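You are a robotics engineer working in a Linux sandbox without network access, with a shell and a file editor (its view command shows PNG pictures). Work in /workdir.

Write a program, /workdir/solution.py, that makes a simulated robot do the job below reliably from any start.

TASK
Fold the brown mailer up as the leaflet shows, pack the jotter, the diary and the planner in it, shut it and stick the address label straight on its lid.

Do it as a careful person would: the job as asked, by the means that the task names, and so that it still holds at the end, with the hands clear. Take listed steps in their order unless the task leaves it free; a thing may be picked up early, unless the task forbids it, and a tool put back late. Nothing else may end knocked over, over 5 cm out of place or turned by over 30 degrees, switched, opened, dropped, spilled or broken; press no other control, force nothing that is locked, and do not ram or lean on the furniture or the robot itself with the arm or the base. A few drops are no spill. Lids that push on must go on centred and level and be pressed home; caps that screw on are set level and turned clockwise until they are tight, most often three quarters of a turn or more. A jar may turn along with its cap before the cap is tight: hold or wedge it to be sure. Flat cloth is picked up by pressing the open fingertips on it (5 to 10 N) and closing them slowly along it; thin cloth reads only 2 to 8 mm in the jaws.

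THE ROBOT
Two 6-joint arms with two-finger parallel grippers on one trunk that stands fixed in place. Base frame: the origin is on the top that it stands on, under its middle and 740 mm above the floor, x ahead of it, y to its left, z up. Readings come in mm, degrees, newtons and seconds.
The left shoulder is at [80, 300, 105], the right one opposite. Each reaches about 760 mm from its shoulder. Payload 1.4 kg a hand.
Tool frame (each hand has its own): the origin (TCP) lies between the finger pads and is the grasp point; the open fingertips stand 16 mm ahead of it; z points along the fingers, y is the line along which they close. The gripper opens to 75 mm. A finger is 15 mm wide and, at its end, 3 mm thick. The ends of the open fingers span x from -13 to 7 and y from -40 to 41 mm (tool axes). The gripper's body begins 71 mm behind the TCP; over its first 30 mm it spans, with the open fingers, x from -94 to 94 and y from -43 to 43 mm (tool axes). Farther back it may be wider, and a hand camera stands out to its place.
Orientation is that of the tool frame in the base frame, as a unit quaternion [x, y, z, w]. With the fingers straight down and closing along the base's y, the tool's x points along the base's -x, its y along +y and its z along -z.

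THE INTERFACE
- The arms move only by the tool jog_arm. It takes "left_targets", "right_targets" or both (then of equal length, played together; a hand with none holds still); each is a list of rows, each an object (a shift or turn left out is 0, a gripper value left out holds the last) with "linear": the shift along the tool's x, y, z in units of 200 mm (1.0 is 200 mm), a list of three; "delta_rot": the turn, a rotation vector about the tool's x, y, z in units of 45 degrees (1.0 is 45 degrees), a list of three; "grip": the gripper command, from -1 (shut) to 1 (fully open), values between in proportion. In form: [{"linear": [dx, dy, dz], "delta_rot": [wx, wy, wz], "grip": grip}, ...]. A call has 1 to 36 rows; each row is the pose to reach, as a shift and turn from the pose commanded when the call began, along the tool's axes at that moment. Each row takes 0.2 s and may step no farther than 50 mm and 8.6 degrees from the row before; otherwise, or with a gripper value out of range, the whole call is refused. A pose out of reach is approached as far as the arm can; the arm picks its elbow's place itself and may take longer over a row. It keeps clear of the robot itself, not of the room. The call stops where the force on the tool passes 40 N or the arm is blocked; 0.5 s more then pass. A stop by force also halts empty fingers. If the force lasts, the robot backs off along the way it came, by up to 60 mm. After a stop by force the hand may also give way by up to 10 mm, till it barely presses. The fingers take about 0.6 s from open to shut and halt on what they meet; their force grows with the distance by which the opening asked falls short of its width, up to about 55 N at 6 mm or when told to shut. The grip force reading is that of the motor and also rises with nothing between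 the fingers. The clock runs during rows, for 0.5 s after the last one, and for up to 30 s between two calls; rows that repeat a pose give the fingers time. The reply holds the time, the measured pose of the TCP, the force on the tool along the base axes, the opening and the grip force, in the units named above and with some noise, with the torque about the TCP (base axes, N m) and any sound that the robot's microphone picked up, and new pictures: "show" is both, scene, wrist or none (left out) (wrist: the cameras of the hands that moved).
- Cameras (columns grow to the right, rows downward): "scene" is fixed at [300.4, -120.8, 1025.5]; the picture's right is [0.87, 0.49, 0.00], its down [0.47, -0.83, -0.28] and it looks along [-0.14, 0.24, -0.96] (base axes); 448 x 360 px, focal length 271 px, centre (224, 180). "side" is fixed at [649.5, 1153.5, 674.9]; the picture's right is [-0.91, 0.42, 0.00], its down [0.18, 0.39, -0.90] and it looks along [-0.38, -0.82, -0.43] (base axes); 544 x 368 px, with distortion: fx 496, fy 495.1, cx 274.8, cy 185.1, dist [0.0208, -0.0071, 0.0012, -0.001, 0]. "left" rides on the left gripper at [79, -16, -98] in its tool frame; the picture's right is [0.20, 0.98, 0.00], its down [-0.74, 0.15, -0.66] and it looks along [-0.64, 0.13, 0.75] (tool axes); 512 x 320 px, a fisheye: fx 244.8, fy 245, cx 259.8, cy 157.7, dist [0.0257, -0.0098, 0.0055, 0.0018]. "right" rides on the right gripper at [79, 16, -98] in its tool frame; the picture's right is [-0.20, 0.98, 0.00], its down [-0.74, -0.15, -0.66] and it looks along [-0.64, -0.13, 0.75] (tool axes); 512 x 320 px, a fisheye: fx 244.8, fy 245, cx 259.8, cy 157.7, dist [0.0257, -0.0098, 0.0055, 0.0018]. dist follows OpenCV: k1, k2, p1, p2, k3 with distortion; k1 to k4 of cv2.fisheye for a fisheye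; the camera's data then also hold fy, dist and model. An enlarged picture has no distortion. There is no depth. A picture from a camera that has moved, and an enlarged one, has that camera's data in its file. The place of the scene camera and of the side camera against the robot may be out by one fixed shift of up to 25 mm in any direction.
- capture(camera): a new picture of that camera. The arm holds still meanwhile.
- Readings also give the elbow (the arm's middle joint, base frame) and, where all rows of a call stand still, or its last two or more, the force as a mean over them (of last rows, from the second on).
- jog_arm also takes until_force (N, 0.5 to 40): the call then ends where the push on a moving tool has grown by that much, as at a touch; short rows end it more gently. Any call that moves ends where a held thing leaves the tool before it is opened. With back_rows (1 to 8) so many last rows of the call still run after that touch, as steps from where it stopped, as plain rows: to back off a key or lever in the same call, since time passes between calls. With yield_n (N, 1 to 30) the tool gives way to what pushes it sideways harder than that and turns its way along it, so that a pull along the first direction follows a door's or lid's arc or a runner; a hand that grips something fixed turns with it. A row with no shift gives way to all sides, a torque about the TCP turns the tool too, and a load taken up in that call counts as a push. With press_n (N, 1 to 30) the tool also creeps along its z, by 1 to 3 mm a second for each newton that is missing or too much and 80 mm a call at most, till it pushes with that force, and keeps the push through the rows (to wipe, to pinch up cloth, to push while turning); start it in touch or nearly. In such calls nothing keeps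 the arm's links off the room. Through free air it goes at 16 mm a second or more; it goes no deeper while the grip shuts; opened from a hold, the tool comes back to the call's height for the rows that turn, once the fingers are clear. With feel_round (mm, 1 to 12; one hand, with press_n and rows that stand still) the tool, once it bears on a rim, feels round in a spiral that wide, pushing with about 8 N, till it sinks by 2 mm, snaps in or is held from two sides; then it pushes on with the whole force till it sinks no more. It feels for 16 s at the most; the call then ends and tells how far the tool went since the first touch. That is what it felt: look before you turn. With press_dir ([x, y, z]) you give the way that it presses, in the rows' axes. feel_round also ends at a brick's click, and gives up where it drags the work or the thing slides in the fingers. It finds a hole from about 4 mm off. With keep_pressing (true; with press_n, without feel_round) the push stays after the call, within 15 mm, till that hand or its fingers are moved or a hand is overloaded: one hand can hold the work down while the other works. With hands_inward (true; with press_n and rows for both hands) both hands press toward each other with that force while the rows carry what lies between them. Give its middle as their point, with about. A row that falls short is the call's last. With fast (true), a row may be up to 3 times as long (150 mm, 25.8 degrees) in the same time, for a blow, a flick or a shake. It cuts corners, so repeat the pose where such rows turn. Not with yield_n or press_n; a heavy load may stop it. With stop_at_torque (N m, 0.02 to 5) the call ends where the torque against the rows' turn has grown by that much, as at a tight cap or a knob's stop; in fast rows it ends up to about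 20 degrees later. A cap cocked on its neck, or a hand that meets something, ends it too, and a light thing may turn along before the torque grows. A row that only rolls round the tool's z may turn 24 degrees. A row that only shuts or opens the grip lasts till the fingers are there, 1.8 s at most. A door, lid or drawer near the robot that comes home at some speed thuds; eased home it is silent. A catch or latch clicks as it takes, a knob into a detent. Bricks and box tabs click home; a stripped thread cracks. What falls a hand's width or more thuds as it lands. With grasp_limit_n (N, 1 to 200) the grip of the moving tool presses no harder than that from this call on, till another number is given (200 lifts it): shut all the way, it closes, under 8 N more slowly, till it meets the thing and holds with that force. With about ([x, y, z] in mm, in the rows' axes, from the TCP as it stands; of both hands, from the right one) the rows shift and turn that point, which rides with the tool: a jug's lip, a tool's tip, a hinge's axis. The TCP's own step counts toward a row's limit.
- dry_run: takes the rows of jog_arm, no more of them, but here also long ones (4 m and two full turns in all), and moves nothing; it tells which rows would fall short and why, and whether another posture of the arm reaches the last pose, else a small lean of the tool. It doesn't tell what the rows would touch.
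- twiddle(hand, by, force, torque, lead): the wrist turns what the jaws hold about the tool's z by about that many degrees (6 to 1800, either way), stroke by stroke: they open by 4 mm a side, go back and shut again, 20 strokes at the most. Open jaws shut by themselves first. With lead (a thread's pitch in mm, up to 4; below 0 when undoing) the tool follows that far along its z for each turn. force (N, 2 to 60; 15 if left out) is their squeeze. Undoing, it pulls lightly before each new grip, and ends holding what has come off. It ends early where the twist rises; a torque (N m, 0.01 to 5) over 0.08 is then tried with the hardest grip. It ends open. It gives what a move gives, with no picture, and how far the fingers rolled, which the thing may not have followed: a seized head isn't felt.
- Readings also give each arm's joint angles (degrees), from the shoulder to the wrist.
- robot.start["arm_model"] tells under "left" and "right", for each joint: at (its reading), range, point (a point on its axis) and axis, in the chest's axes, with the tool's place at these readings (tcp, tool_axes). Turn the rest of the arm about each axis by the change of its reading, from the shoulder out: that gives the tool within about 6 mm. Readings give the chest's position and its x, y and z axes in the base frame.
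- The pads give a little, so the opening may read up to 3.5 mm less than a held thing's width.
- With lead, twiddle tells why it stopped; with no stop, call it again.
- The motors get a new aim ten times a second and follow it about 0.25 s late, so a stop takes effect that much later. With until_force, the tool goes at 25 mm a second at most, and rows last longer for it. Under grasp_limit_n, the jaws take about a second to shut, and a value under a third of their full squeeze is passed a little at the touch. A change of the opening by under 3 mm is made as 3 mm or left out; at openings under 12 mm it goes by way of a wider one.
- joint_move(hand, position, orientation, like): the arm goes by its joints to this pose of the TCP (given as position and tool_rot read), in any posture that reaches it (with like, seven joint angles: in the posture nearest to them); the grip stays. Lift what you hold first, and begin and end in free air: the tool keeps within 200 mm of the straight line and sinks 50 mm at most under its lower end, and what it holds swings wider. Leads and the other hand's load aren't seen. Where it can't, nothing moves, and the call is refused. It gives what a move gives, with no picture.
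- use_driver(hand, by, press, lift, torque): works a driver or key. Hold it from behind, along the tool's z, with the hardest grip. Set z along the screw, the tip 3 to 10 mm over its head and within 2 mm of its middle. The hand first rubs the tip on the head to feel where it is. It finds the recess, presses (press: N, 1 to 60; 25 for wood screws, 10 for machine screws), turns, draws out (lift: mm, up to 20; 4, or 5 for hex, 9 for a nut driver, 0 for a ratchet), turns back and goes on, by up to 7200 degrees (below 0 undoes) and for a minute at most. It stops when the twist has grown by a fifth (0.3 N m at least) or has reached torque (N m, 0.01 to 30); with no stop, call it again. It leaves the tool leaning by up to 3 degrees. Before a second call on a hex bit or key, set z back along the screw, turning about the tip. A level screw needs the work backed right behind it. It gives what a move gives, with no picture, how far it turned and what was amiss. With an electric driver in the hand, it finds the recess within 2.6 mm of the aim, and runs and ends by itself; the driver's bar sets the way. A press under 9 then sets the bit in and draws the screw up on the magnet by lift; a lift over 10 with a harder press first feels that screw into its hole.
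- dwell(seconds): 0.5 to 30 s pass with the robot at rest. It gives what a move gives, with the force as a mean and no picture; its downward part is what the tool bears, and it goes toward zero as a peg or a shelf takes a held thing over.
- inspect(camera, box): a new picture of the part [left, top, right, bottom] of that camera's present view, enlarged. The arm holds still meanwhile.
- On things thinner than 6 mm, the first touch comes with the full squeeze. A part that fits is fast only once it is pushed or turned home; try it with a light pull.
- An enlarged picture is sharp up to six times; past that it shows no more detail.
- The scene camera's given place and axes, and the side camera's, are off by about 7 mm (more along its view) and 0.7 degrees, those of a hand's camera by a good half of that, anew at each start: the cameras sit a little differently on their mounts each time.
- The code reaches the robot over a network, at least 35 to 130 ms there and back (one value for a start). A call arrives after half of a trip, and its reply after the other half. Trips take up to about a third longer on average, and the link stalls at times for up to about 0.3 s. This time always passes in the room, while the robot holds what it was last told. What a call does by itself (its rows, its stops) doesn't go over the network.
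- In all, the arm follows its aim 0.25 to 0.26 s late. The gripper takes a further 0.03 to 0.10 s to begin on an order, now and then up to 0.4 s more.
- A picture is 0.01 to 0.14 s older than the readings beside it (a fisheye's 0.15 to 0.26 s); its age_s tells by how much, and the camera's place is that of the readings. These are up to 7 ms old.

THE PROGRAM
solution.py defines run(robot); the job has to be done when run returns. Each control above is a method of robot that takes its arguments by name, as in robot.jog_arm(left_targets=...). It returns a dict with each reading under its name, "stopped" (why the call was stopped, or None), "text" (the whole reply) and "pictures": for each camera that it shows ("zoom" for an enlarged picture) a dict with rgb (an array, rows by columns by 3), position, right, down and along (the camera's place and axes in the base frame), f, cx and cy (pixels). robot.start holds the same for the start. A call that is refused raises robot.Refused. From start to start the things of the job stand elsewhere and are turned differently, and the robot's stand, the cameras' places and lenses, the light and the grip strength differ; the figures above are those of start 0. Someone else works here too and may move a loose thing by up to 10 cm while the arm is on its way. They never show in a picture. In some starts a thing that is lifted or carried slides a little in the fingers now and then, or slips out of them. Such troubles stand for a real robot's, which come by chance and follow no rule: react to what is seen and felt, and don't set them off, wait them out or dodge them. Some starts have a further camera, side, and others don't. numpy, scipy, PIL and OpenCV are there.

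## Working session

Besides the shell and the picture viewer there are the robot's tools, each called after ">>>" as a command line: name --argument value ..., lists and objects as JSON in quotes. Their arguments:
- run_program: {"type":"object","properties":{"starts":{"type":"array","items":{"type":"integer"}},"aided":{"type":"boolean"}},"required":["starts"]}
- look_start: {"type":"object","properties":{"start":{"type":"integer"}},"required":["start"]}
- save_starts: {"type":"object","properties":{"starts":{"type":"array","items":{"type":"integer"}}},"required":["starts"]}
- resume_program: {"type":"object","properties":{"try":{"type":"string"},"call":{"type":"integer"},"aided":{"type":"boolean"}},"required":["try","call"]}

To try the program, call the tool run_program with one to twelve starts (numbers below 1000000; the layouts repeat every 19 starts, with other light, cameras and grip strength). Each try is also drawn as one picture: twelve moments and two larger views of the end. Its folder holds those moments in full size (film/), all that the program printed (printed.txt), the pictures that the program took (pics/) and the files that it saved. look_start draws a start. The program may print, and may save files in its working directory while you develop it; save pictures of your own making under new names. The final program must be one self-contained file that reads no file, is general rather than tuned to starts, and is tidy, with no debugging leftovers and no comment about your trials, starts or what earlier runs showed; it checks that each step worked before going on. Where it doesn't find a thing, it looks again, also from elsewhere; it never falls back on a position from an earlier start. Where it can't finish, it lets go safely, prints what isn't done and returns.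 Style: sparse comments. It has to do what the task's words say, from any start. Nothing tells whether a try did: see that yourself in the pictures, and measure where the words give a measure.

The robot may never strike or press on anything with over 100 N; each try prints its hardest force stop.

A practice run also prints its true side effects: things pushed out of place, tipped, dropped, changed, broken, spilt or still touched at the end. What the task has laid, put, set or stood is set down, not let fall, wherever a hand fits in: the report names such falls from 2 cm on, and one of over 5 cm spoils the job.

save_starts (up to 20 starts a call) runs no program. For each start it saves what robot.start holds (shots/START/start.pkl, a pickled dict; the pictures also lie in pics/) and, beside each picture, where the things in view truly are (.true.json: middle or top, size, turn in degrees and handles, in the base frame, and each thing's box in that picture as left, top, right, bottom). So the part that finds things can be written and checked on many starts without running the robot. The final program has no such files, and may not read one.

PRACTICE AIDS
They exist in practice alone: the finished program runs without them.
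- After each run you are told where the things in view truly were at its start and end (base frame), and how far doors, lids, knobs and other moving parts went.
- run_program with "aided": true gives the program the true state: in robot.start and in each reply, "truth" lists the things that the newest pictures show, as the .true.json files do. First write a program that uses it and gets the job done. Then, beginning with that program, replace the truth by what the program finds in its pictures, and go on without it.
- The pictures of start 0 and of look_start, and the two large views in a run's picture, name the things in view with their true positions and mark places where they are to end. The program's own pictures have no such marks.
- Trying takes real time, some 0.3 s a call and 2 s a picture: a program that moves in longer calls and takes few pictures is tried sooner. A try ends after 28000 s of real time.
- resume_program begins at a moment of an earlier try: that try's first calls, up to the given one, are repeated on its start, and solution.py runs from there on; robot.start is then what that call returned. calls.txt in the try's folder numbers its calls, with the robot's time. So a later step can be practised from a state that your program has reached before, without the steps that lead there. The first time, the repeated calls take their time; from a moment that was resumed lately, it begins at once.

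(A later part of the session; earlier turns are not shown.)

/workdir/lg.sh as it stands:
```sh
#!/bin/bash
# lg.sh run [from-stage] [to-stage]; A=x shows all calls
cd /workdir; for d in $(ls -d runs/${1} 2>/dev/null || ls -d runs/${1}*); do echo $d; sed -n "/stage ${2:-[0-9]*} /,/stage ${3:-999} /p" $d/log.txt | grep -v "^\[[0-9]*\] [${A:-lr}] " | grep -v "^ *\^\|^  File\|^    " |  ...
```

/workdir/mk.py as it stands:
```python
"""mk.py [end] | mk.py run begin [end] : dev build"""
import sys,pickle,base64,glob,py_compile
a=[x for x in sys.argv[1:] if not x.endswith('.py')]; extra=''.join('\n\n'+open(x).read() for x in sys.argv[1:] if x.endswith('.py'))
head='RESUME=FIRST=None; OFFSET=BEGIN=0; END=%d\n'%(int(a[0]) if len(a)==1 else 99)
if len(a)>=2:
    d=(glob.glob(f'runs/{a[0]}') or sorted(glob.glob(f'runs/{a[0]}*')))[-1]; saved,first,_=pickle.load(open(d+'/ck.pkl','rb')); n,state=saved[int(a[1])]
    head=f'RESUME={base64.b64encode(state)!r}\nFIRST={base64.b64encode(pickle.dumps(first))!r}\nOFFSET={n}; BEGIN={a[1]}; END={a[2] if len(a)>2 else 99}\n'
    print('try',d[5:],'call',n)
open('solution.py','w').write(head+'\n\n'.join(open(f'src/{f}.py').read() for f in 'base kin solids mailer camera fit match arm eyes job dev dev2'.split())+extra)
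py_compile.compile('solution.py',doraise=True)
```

View /workdir/v/b.png

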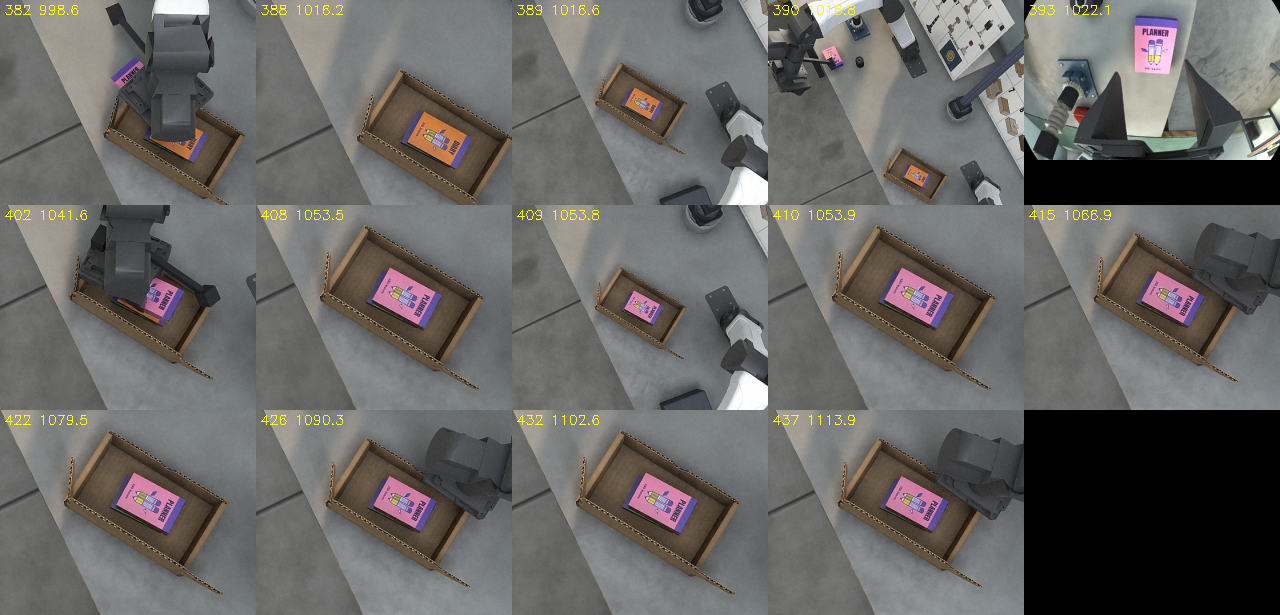

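View /workdir/v/a.png

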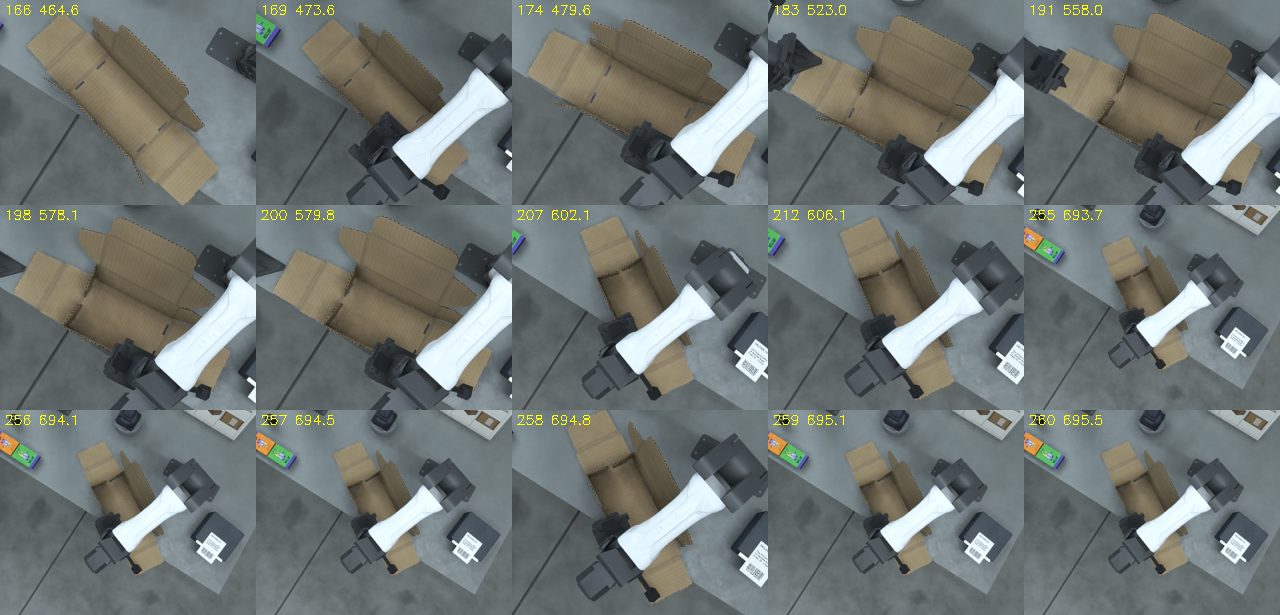

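```bash
cd /workdir && python3 mk.py 22 && echo built
```

```text
built
```

>>> run_program --starts '[61,63,72,57]' --aided true

```text
start 61: the program ran to its end; ended at 1028 s after 367 calls; force stops 0; side effects: order front is still touched; order flap is still touched; picture: runs/083_start61/film.png
truly, at the start (base frame, mm): brown mailer middle [182.0, 125.0, 2.0], turned 100.0 degrees; jotter middle [239.0, -173.0, 8.0], turned 91.0 degrees; brown mailer inside top [178.0, 124.0, 3.0], turned 100.0 degrees; diary middle [135.0, -195.0, 8.0], turned 86.0 degrees; planner middle [5.0, -100.0, 8.0], turned 99.0 degrees; address label middle [235.0, 454.0, 75.0], turned 83.0 degrees; brown mailer right front ear middle [249.0, 260.0, 2.0], turned to -0.0 degrees (shut 90.0, open 0.0); spare roller middle [208.0, -350.0, 17.0], turned 90.0 degrees; brown mailer front wall middle [271.0, 141.0, 2.0], turned to 0.0 degrees (shut 90.0, open 0.0); brown mailer right outer wall middle [158.0, 254.0, 2.0], turned to -0.0 degrees (shut 90.0, open 0.0); brown mailer right wall top middle [152.0, 289.0, 2.0], turned to 0.0 degrees (shut 90.0, open 0.0); label feeder middle [192.0, 460.0, 38.0], turned 83.0 degrees; brown mailer right inner wall middle [146.0, 324.0, 2.0], turned to 0.0 degrees (shut 90.0, open 0.0); brown mailer left inner wall middle [217.0, -74.0, 2.0], turned to 0.0 degrees (shut 90.0, open 0.0); brown mailer left front ear middle [292.0, 21.0, 2.0], turned to -0.0 degrees (shut 90.0, open 0.0); nylon spacer middle [148.0, -500.0, 122.0], turned 90.0 degrees
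truly, at the end (base frame, mm): brown mailer middle [275.0, 144.0, 2.0], turned -118.0 degrees; jotter middle [273.0, 145.0, 11.0], turned 152.0 degrees; brown mailer inside top [278.0, 142.0, 3.0], turned -118.0 degrees; diary middle [274.0, 151.0, 26.0], turned 152.0 degrees; planner middle [274.0, 149.0, 42.0], turned 152.0 degrees; address label middle [235.0, 454.0, 75.0], turned 83.0 degrees; brown mailer left front ear middle [291.0, 243.0, 33.0], turned to 89.5 degrees (shut 90.0, open 0.0); brown mailer left inner wall middle [318.0, 224.0, 36.0], turned to 97.9 degrees (shut 90.0, open 0.0); brown mailer left wall top middle [320.0, 228.0, 67.0], turned to 81.4 degrees (shut 90.0, open 0.0); brown mailer left outer wall middle [321.0, 231.0, 34.0], turned to 89.6 degrees (shut 90.0, open 0.0); brown mailer front wall middle [223.0, 172.0, 34.0], turned to 89.6 degrees (shut 90.0, open 0.0); brown mailer right lid wing middle [273.0, 19.0, 124.0], turned to 1.2 degrees (shut 90.0, open 0.0); brown mailer left back ear middle [348.0, 213.0, 32.0], turned to 89.5 degrees (shut 90.0, open 0.0); brown mailer right wall top middle [229.0, 60.0, 67.0], turned to 81.7 degrees (shut 90.0, open 0.0); brown mailer tuck flap middle [302.0, 130.0, 186.0], turned to 80.6 degrees (shut 90.0, open 0.0); brown mailer back wall middle [326.0, 116.0, 34.0], turned to 91.2 degrees (shut 90.0, open 0.0)
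truly, parts that move: brown mailer right front ear turns from 90 (shut) to 0 (open) degrees: -0 at the start, -43 to 160.5 on the way, 89.5 at the end; brown mailer front wall turns from 90 (shut) to 0 (open) degrees: 0 at the start, 0 to 151.9 on the way, 89.6 at the end; brown mailer right outer wall turns from 90 (shut) to 0 (open) degrees: -0 at the start, -0 to 90.5 on the way, 89.6 at the end; brown mailer right wall top turns from 90 (shut) to 0 (open) degrees: 0 at the start, 0 to 81.8 on the way, 81.7 at the end; brown mailer right inner wall turns from 90 (shut) to 0 (open) degrees: 0 at the start, 0 to 107.9 on the way, 97.7 at the end; brown mailer left inner wall turns from 90 (shut) to 0 (open) degrees: 0 at the start, 0 to 110.7 on the way, 97.9 at the end; brown mailer left front ear turns from 90 (shut) to 0 (open) degrees: -0 at the start, -43 to 163.3 on the way, 89.5 at the end; brown mailer left outer wall turns from 90 (shut) to 0 (open) degrees: -0 at the start, -0 to 90.7 on the way, 89.6 at the end

start 63: the program ran to its end; ended at 1045 s after 389 calls; force stops 0; side effects: order front is still touched; order flap is still touched; picture: runs/083_start63/film.png
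truly, at the start (base frame, mm): brown mailer middle [216.0, 123.0, 2.0], turned 119.0 degrees; jotter middle [300.0, -150.0, 8.0], turned 106.0 degrees; brown mailer inside top [212.0, 121.0, 3.0], turned 119.0 degrees; diary middle [176.0, -170.0, 8.0], turned 88.0 degrees; planner middle [64.0, -151.0, 8.0], turned 82.0 degrees; address label middle [332.0, 460.0, 75.0], turned 85.0 degrees; spare roller middle [258.0, -350.0, 17.0], turned 90.0 degrees; brown mailer front wall middle [295.0, 168.0, 2.0], turned to 0.0 degrees (shut 90.0, open 0.0); brown mailer right front ear middle [235.0, 273.0, 2.0], turned to -0.0 degrees (shut 90.0, open 0.0); label feeder middle [289.0, 464.0, 38.0], turned 85.0 degrees; brown mailer left front ear middle [354.0, 62.0, 2.0], turned to -0.0 degrees (shut 90.0, open 0.0); brown mailer right outer wall middle [151.0, 237.0, 2.0], turned to -0.0 degrees (shut 90.0, open 0.0); rubber roller middle [198.0, -500.0, 145.0], turned 90.0 degrees; worn roller middle [198.0, -500.0, 99.0], turned 90.0 degrees; brown mailer left inner wall middle [315.0, -53.0, 2.0], turned to 0.0 degrees (shut 90.0, open 0.0); rubber roller middle [198.0, -500.0, 53.0], turned 90.0 degrees
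truly, at the end (base frame, mm): brown mailer middle [285.0, 141.0, 2.0], turned -118.0 degrees; jotter middle [285.0, 146.0, 11.0], turned 158.0 degrees; brown mailer inside top [288.0, 139.0, 3.0], turned -118.0 degrees; diary middle [279.0, 146.0, 26.0], turned -25.0 degrees; planner middle [282.0, 141.0, 42.0], turned 153.0 degrees; address label middle [332.0, 460.0, 75.0], turned 85.0 degrees; brown mailer left front ear middle [301.0, 240.0, 33.0], turned to 89.5 degrees (shut 90.0, open 0.0); brown mailer left inner wall middle [328.0, 221.0, 36.0], turned to 97.5 degrees (shut 90.0, open 0.0); brown mailer left outer wall middle [331.0, 227.0, 34.0], turned to 89.6 degrees (shut 90.0, open 0.0); brown mailer left wall top middle [330.0, 224.0, 67.0], turned to 81.8 degrees (shut 90.0, open 0.0); brown mailer front wall middle [232.0, 169.0, 34.0], turned to 89.1 degrees (shut 90.0, open 0.0); brown mailer right lid wing middle [283.0, 15.0, 124.0], turned to -0.8 degrees (shut 90.0, open 0.0); brown mailer left back ear middle [359.0, 209.0, 33.0], turned to 89.5 degrees (shut 90.0, open 0.0); brown mailer right wall top middle [240.0, 57.0, 67.0], turned to 81.2 degrees (shut 90.0, open 0.0); brown mailer tuck flap middle [309.0, 128.0, 186.0], turned to 79.2 degrees (shut 90.0, open 0.0); brown mailer back wall middle [337.0, 113.0, 34.0], turned to 90.2 degrees (shut 90.0, open 0.0)
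truly, parts that move: brown mailer front wall turns from 90 (shut) to 0 (open) degrees: 0 at the start, 0 to 148.4 on the way, 89.1 at the end; brown mailer right front ear turns from 90 (shut) to 0 (open) degrees: -0 at the start, -27.8 to 167.7 on the way, 89.6 at the end; brown mailer left front ear turns from 90 (shut) to 0 (open) degrees: -0 at the start, -27.8 to 162.6 on the way, 89.5 at the end; brown mailer right outer wall turns from 90 (shut) to 0 (open) degrees: -0 at the start, -0 to 90.6 on the way, 89.6 at the end; brown mailer left inner wall turns from 90 (shut) to 0 (open) degrees: 0 at the start, 0 to 110.5 on the way, 97.5 at the end; brown mailer left wall top turns from 90 (shut) to 0 (open) degrees: 0 at the start, -0.1 to 82.1 on the way, 81.8 at the end; brown mailer left outer wall turns from 90 (shut) to 0 (open) degrees: -0 at the start, -0 to 90.6 on the way, 89.6 at the end; brown mailer left back ear turns from 90 (shut) to 0 (open) degrees: 0 at the start, -27.4 to 160.6 on the way, 89.5 at the end

start 72: the program ran to its end; ended at 1615 s after 639 calls; force stops 0; side effects: jotter was let fall 4 cm into its place; picture: runs/083_start72/film.png
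truly, at the start (base frame, mm): brown mailer middle [234.0, 311.0, 2.0], turned 71.0 degrees; jotter middle [272.0, -33.0, 8.0], turned 70.0 degrees; brown mailer inside top [230.0, 312.0, 3.0], turned 71.0 degrees; diary middle [130.0, -33.0, 8.0], turned 72.0 degrees; planner middle [22.0, 116.0, 8.0], turned 82.0 degrees; address label middle [121.0, 635.0, 75.0], turned 101.0 degrees; brown mailer front wall middle [320.0, 282.0, 2.0], turned to 0.0 degrees (shut 90.0, open 0.0); brown mailer right front ear middle [358.0, 397.0, 2.0], turned to -0.0 degrees (shut 90.0, open 0.0); brown mailer left front ear middle [280.0, 167.0, 2.0], turned to -0.0 degrees (shut 90.0, open 0.0); brown mailer right outer wall middle [276.0, 435.0, 2.0], turned to -0.0 degrees (shut 90.0, open 0.0); brown mailer right wall top middle [287.0, 469.0, 2.0], turned to 0.0 degrees (shut 90.0, open 0.0); spare roller middle [208.0, -200.0, 17.0], turned 90.0 degrees; rubber roller middle [148.0, -350.0, 145.0], turned 90.0 degrees; brown mailer right inner wall middle [299.0, 502.0, 2.0], turned to 0.0 degrees (shut 90.0, open 0.0); worn roller middle [148.0, -350.0, 99.0], turned 90.0 degrees; brown mailer left outer wall middle [192.0, 187.0, 2.0], turned to -0.0 degrees (shut 90.0, open 0.0)
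truly, at the end (base frame, mm): brown mailer middle [269.0, 78.0, 2.0], turned -65.0 degrees; jotter middle [299.0, -221.0, 8.0], turned 0.0 degrees; brown mailer inside top [273.0, 80.0, 3.0], turned -65.0 degrees; diary middle [299.0, -322.0, 8.0], turned 180.0 degrees; planner middle [297.0, -419.0, 8.0], turned 179.0 degrees; address label middle [121.0, 635.0, 75.0], turned 101.0 degrees; brown mailer right lid wing middle [371.0, 3.0, 124.0], turned to -0.9 degrees (shut 90.0, open 0.0); spare roller middle [208.0, -200.0, 17.0], turned 90.0 degrees; brown mailer right wall top middle [309.0, -8.0, 67.0], turned to 81.8 degrees (shut 90.0, open 0.0); brown mailer right back ear middle [338.0, 6.0, 32.0], turned to 89.8 degrees (shut 90.0, open 0.0); brown mailer right outer wall middle [311.0, -11.0, 34.0], turned to 89.6 degrees (shut 90.0, open 0.0); brown mailer right inner wall middle [308.0, -5.0, 36.0], turned to 97.5 degrees (shut 90.0, open 0.0); rubber roller middle [148.0, -350.0, 145.0], turned 90.0 degrees; brown mailer right front ear middle [279.0, -22.0, 33.0], turned to 89.8 degrees (shut 90.0, open 0.0); worn roller middle [148.0, -350.0, 99.0], turned 90.0 degrees; rubber roller middle [148.0, -350.0, 53.0], turned 90.0 degrees
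truly, parts that move: brown mailer front wall turns from 90 (shut) to 0 (open) degrees: 0 at the start, 0 to 148.9 on the way, 89.9 at the end; brown mailer right front ear turns from 90 (shut) to 0 (open) degrees: -0 at the start, -30.4 to 162.9 on the way, 89.8 at the end; brown mailer left front ear turns from 90 (shut) to 0 (open) degrees: -0 at the start, -30.4 to 162.7 on the way, 89.6 at the end; brown mailer right outer wall turns from 90 (shut) to 0 (open) degrees: -0 at the start, -0 to 90.6 on the way, 89.6 at the end; brown mailer right wall top turns from 90 (shut) to 0 (open) degrees: 0 at the start, 0 to 82 on the way, 81.8 at the end; brown mailer right inner wall turns from 90 (shut) to 0 (open) degrees: 0 at the start, 0 to 109.3 on the way, 97.5 at the end; brown mailer left outer wall turns from 90 (shut) to 0 (open) degrees: -0 at the start, -0 to 90.8 on the way, 89.6 at the end; brown mailer right back ear turns from 90 (shut) to 0 (open) degrees: 0 at the start, -14.6 to 166.6 on the way, 89.8 at the end
EXC

start 57: the program ran to its end; ended at 1072 s after 383 calls; force stops 0; side effects: order front is still touched; picture: runs/083_start57/film.png
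truly, at the start (base frame, mm): brown mailer middle [207.0, 160.0, 2.0], turned 93.0 degrees; jotter middle [252.0, -154.0, 8.0], turned 119.0 degrees; brown mailer inside top [203.0, 160.0, 3.0], turned 93.0 degrees; diary middle [135.0, -105.0, 8.0], turned 88.0 degrees; planner middle [26.0, -101.0, 8.0], turned 79.0 degrees; address label middle [49.0, 506.0, 75.0], turned 91.0 degrees; brown mailer right front ear middle [290.0, 286.0, 2.0], turned to -0.0 degrees (shut 90.0, open 0.0); brown mailer front wall middle [298.0, 165.0, 2.0], turned to 0.0 degrees (shut 90.0, open 0.0); spare roller middle [208.0, -300.0, 17.0], turned 90.0 degrees; brown mailer right outer wall middle [200.0, 291.0, 2.0], turned to -0.0 degrees (shut 90.0, open 0.0); brown mailer right wall top middle [198.0, 327.0, 2.0], turned to 0.0 degrees (shut 90.0, open 0.0); brown mailer right inner wall middle [196.0, 362.0, 2.0], turned to 0.0 degrees (shut 90.0, open 0.0); rubber roller middle [148.0, -450.0, 145.0], turned 90.0 degrees; worn roller middle [148.0, -450.0, 99.0], turned 90.0 degrees; steel collar middle [148.0, -450.0, 167.0], turned 90.0 degrees; bronze bush middle [148.0, -450.0, 178.0], turned 90.0 degrees
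truly, at the end (base frame, mm): brown mailer middle [272.0, 136.0, 2.0], turned -118.0 degrees; jotter middle [270.0, 135.0, 11.0], turned 158.0 degrees; brown mailer inside top [275.0, 134.0, 3.0], turned -118.0 degrees; diary middle [270.0, 139.0, 27.0], turned -27.0 degrees; planner middle [269.0, 140.0, 42.0], turned 153.0 degrees; address label middle [49.0, 506.0, 75.0], turned 91.0 degrees; brown mailer left front ear middle [287.0, 235.0, 33.0], turned to 89.5 degrees (shut 90.0, open 0.0); brown mailer left inner wall middle [314.0, 216.0, 36.0], turned to 97.8 degrees (shut 90.0, open 0.0); brown mailer left wall top middle [316.0, 220.0, 67.0], turned to 81.5 degrees (shut 90.0, open 0.0); brown mailer left outer wall middle [317.0, 223.0, 35.0], turned to 89.6 degrees (shut 90.0, open 0.0); brown mailer front wall middle [219.0, 164.0, 34.0], turned to 89.0 degrees (shut 90.0, open 0.0); brown mailer right lid wing middle [270.0, 11.0, 125.0], turned to 0.1 degrees (shut 90.0, open 0.0); brown mailer left back ear middle [344.0, 205.0, 33.0], turned to 89.5 degrees (shut 90.0, open 0.0); brown mailer right wall top middle [227.0, 52.0, 67.0], turned to 84.2 degrees (shut 90.0, open 0.0); brown mailer back wall middle [323.0, 108.0, 35.0], turned to 91.0 degrees (shut 90.0, open 0.0); brown mailer left lid wing middle [374.0, 207.0, 125.0], turned to 0.3 degrees (shut 90.0, open 0.0)
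truly, parts that move: brown mailer right front ear turns from 90 (shut) to 0 (open) degrees: -0 at the start, -31.2 to 163.8 on the way, 89.5 at the end; brown mailer front wall turns from 90 (shut) to 0 (open) degrees: 0 at the start, 0 to 149.1 on the way, 89 at the end; brown mailer right outer wall turns from 90 (shut) to 0 (open) degrees: -0 at the start, -0 to 90.6 on the way, 89.6 at the end; brown mailer right wall top turns from 90 (shut) to 0 (open) degrees: 0 at the start, 0 to 84.6 on the way, 84.2 at the end; brown mailer right inner wall turns from 90 (shut) to 0 (open) degrees: 0 at the start, 0 to 111.7 on the way, 95.1 at the end; brown mailer left inner wall turns from 90 (shut) to 0 (open) degrees: 0 at the start, 0 to 110.1 on the way, 97.8 at the end; brown mailer left wall top turns from 90 (shut) to 0 (open) degrees: 0 at the start, -0.1 to 81.7 on the way, 81.5 at the end; brown mailer left front ear turns from 90 (shut) to 0 (open) degrees: -0 at the start, -31.2 to 160.8 on the way, 89.5 at the end
```

```bash
cd /workdir; N=26 X="sight\|find\|view " ./lg.sh 083_start72 17; N=22 X="sight\|find\|view " ./lg.sh 083_start63 17;  N=14 X="sight\|find\|view " ./lg.sh 083_start57 18; A=x N=30 ./lg.sh 083_start61 5 9
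```

```text
runs/083_start72
[276] stage 17 set_for_packing 22:20:03
[279] in place 23.37 23.32 0.2
[287] stage 18 pack['jotter', 0] 22:20:14
[288] look (271,82,0) -155 b=90 l=-3 | m19 err (-3,0,-0) -1 
[297] in place 54.41 51.18 1.5
[304] look (271,82,0) -155 b=90 l=-3 | m19 err (-3,1,-0) -1 
[305] packed jotter 0.0 False
[315] in place 54.36 51.07 1.4
[321] look (271,82,0) -155 b=90 l=-3 | m19 err (-3,0,-0) -1 
[322] packed jotter 0.0 False
[333] in place 53.16 49.53 1.7
[340] look (271,82,0) -155 b=90 l=-3 | m19 err (-3,0,-0) -1 
[341] packed jotter 0.0 False
[353] in place 53.81 50.12 1.6
[359] look (271,82,0) -155 b=90 l=-3 | m19 err (-3,0,-0) -1 
[360] packed jotter 0.0 False
[368] ! 1006.9 [295, -214, 104] e [23, -294, 0] 162 F [-1, 0, 0] o 0.0 {'stopped': 'stopped in row 8 (right hand): the held thing left the tool; the commanded pose is now
[372] look (271,82,0) -155 b=90 l=-3 | m19 err (-3,0,-0) -1 
[373] packed jotter 0.0 False
[385] in place 53.42 50.29 1.6
[391] look (271,82,0) -155 b=90 l=-3 | m19 err (-3,0,-0) -1 
[392] packed jotter 0.0 False
[392] TROUBLE the jotter is not packed
[403] look (271,82,0) -155 b=90 l=-3 | m26 err (-3,1,-0) -2 
[404] look (271,82,0) -155 b=90 l=-3 | m19 err (-3,0,-0) -1 
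[414] in place 53.39 50.06 1.6
runs/083_start63
[307] stage 17 set_for_packing 22:20:18
[310] in place 8.93 8.90 0.3
[317] stage 18 pack['jotter', 0] 22:20:28
[318] look (272,81,0) -155 f=89 b=89 | m6 err (-0,-0,-0) -0 
[327] in place 17.35 16.10 1.1
[332] look (275,80,0) -161 f=89 b=89 | m6 err (-1,0,-0) -0 
[333] packed jotter 0.87 (-1,-6,0) 6
[333] stage 19 pack['diary', 1] 22:20:49
[334] look (275,80,0) -161 f=89 b=89 | m6 err (-1,0,-0) -0 
[344] in place 20.30 19.08 0.8
[350] look (279,81,0) -164 f=89 b=89 | m6 err (-0,0,-0) -0 
[351] packed diary 0.78 (2,9,0) 4
[351] stage 20 pack['planner', 2] 22:21:12
[352] look (279,81,0) -164 f=89 b=89 | m6 err (-0,1,-0) -0 
[363] in place 20.57 20.39 0.4
[368] look (280,81,0) -165 f=89 b=89 | m6 err (-0,0,-0) -0 
[369] packed planner 0.83 (0,0,0) 2
[369] stage 21 fold_tuck 22:21:33
[370] look (280,81,0) -165 f=89 b=89 | m6 err (-0,0,-0) -0 
[374] in place 7.21 7.17 0.2
[380] look (273,150,0) 153 f=90 b=89 | m12 err (-4,1,-0) 0 
runs/083_start57
[300] stage 18 pack['jotter', 0] 22:20:20
[301] look (274,82,0) -156 f=90 b=91 l=-3 t+=84 i+=95 | m18 err (1,-0,-0) -0 
[310] in place 24.01 23.74 1.4
[315] look (273,85,0) -162 f=89 b=89 l=-4 t+=84 i+=95 | m17 err (-0,-0,-0) -0 
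[316] packed jotter 0.89 (-2,1,-0) 6
[316] stage 19 pack['diary', 1] 22:20:46
[317] look (273,85,0) -162 f=89 b=89 l=-4 t+=84 i+=95 | m17 err (0,-0,-0) -0 
[326] in place 18.13 17.58 1.0
[331] look (274,85,0) -163 f=89 b=89 l=-4 t+=84 i+=95 | m17 err (0,-0,-0) -0 
[332] packed diary 0.42 False
[332] stage 20 pack['planner', 2] 22:21:12
[333] look (274,85,0) -163 f=89 b=89 l=-4 t+=84 i+=95 | m17 err (0,-0,-0) -0 
[342] in place 18.37 17.36 1.1
[347] look (274,85,0) -163 f=89 b=89 l=-4 t+=84 i+=95 | m17 err (0,-0,-0) -0 
runs/083_start61
[164] stage 5 hold_for[-1] 22:15:06
[165] l 472.3 [220, 720, 230] e [0, 0, 0] 0 F [0, -2, -2] o 59.7 
[166] l 479.7 [364, 201, 96] e [0, 0, -1] 1 F [3, 0, 0] o 59.7 
[167] in place 7.91 7.45 2.7
[168] l 481.7 [355, 183, 46] e [0, 0, 0] 0 F [0, 1, 1] o 59.7 
[169] l 482.9 [356, 183, 45] e [0, 1, -1] 0 F [0, 0, 0] o 2.2 
[170] l 484.9 [329, 228, 46] e [-1, 0, -1] 0 F [1, 0, 0] o 2.2 
[171] l 485.6 [329, 228, 45] e [-1, 0, 0] 0 F [4, -1, 6] o 2.2 
[172] look (273,145,0) 5 f=85 fe-=-16 b=84 l=-6 | m5 err (1,-0,-0) -0 
[172] stage 6 fold_ear[-1, 'back'] 22:15:14
[173] r 486.9 [501, -270, 188] e [1, 0, -2] 1 F [0, 1, 0] o 0.0 
[174] r 495.4 [190, -46, 71] e [1, 1, 0] 0 F [2, 1, 0] o 0.0 
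[175] r 497.2 [193, -4, 46] e [0, 0, 0] 0 F [1, -2, 3] o 0.0 
[176] r 502.0 [230, 76, 53] e [3, 1, 1] 1 F [-4, -3, 0] o 0.0 
[178] r 526.2 [250, 3, 52] e [0, 1, 1] 0 F [3, 1, -1] o 0.0 
[179] r 527.7 [262, -54, 90] e [0, 1, 0] 0 F [-3, 1, -2] o 0.0 
[180] look (273,145,0) 5 f=85 fe-=-16 b=69 l=-6 be-=95 | m4 err (1,-0,-0) -0 
[180] ear 18.74
[180] stage 7 fold_ear[-1, 'front'] 22:15:51
[181] r 531.1 [378, -23, 82] e [-1, 0, 1] 1 F [0, 0, -1] o 0.0 
[182] r 532.9 [373, 12, 48] e [0, 0, 2] 1 F [-2, -2, 1] o 0.0 
[183] r 537.5 [320, 78, 47] e [-2, -2, 0] 1 F [-2, -4, 0] o 0.0 
[185] r 560.2 [318, 9, 50] e [1, 0, 2] 1 F [-2, -2, 0] o 0.0 
[186] r 561.8 [318, -42, 96] e [0, 0, -1] 1 F [1, 0, -2] o 0.0 
[187] look (273,145,0) 5 f=85 fe-=98 b=69 be-=95 | m4 err (1,0,-0) -0 
[187] ear 2.77
[187] stage 8 raise_flap[-1] 22:16:17
[188] l 564.2 [329, 241, 74] e [0, 1, -2] 1 F [2, 0, 0] o 2.2 
[189] r 569.5 [297, -136, 70] e [0, 0, 2] 0 F [-3, 1, 1] o 0.0 
[190] r 572.1 [291, -66, 45] e [-1, 0, 3] 0 F [3, -2, -1] o 0.0 
```

```bash
cd /workdir && wc -l src/*.py && cat ed.py && cat lg.sh && cat tr.sh
```

```text
   224 src/arm.py
   224 src/arm0.py
   107 src/base.py
    57 src/camera.py
    73 src/clear.py
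    46 src/dev.py
    38 src/dev1.py
   145 src/dev2.py
   108 src/eyes.py
   150 src/fit.py
   988 src/job.py
    62 src/kin.py
    91 src/mailer.py
    13 src/main.py
    73 src/match.py
     1 src/model.py
    43 src/oldkin.py
    56 src/solids.py
  2499 total
def sub(f,a,b,n=1):
    s=open(f).read(); assert s.count(a)>=1,(f,a); assert n!=1 or s.count(a)==1,(f,a,s.count(a)); open(f,'w').write(s.replace(a,b))
def cut(f,a,b,new):
    s=open(f).read(); i=s.index(a); k=s.index(b,i) if b else len(s); open(f,'w').write(s[:i]+new+s[k:])
A,J,F,Y,D,X='src/arm.py','src/job.py','src/fit.py','src/eyes.py','src/dev2.py','src/match.py'
#!/bin/bash
# lg.sh run [from-stage] [to-stage]; A=x shows all calls
cd /workdir; for d in $(ls -d runs/${1} 2>/dev/null || ls -d runs/${1}*); do echo $d; sed -n "/stage ${2:-[0-9]*} /,/stage ${3:-999} /p" $d/log.txt | grep -v "^\[[0-9]*\] [${A:-lr}] " | grep -v "^ *\^\|^  File\|^    " | sed -E "s/look [0-9]+ was.* is /look /; s/[fb]e\+=-[0-9]+ //g; s/(fe|be|o)[+-]=(89|90) ?//g; s/(t|i)[+-]=(8[0-3]|9[6-9]) //g; s/hand out of re//; s/the arm would meet/MEET/; s/([0-9]\.[0-9][0-9])[0-9]+/\1/g; s/ t-?0,-?0//g; s/#+ //" | grep -v "${X:-ZZZ}" | cut -c1-${W:-170} | head -${N:-70}; done
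#!/bin/bash
# tr.sh RUN: troubles, with their stage
cd /workdir; for d in runs/${1}*; do awk -v d=${d#runs/} '/#### stage/{s=$4" "$5} /TROUBLE|Error|!.*stopped/ && !/held thing/{gsub(/ +/," "); print d, s, substr($0,1,'${W:-190}')}' $d/log.txt; done
```

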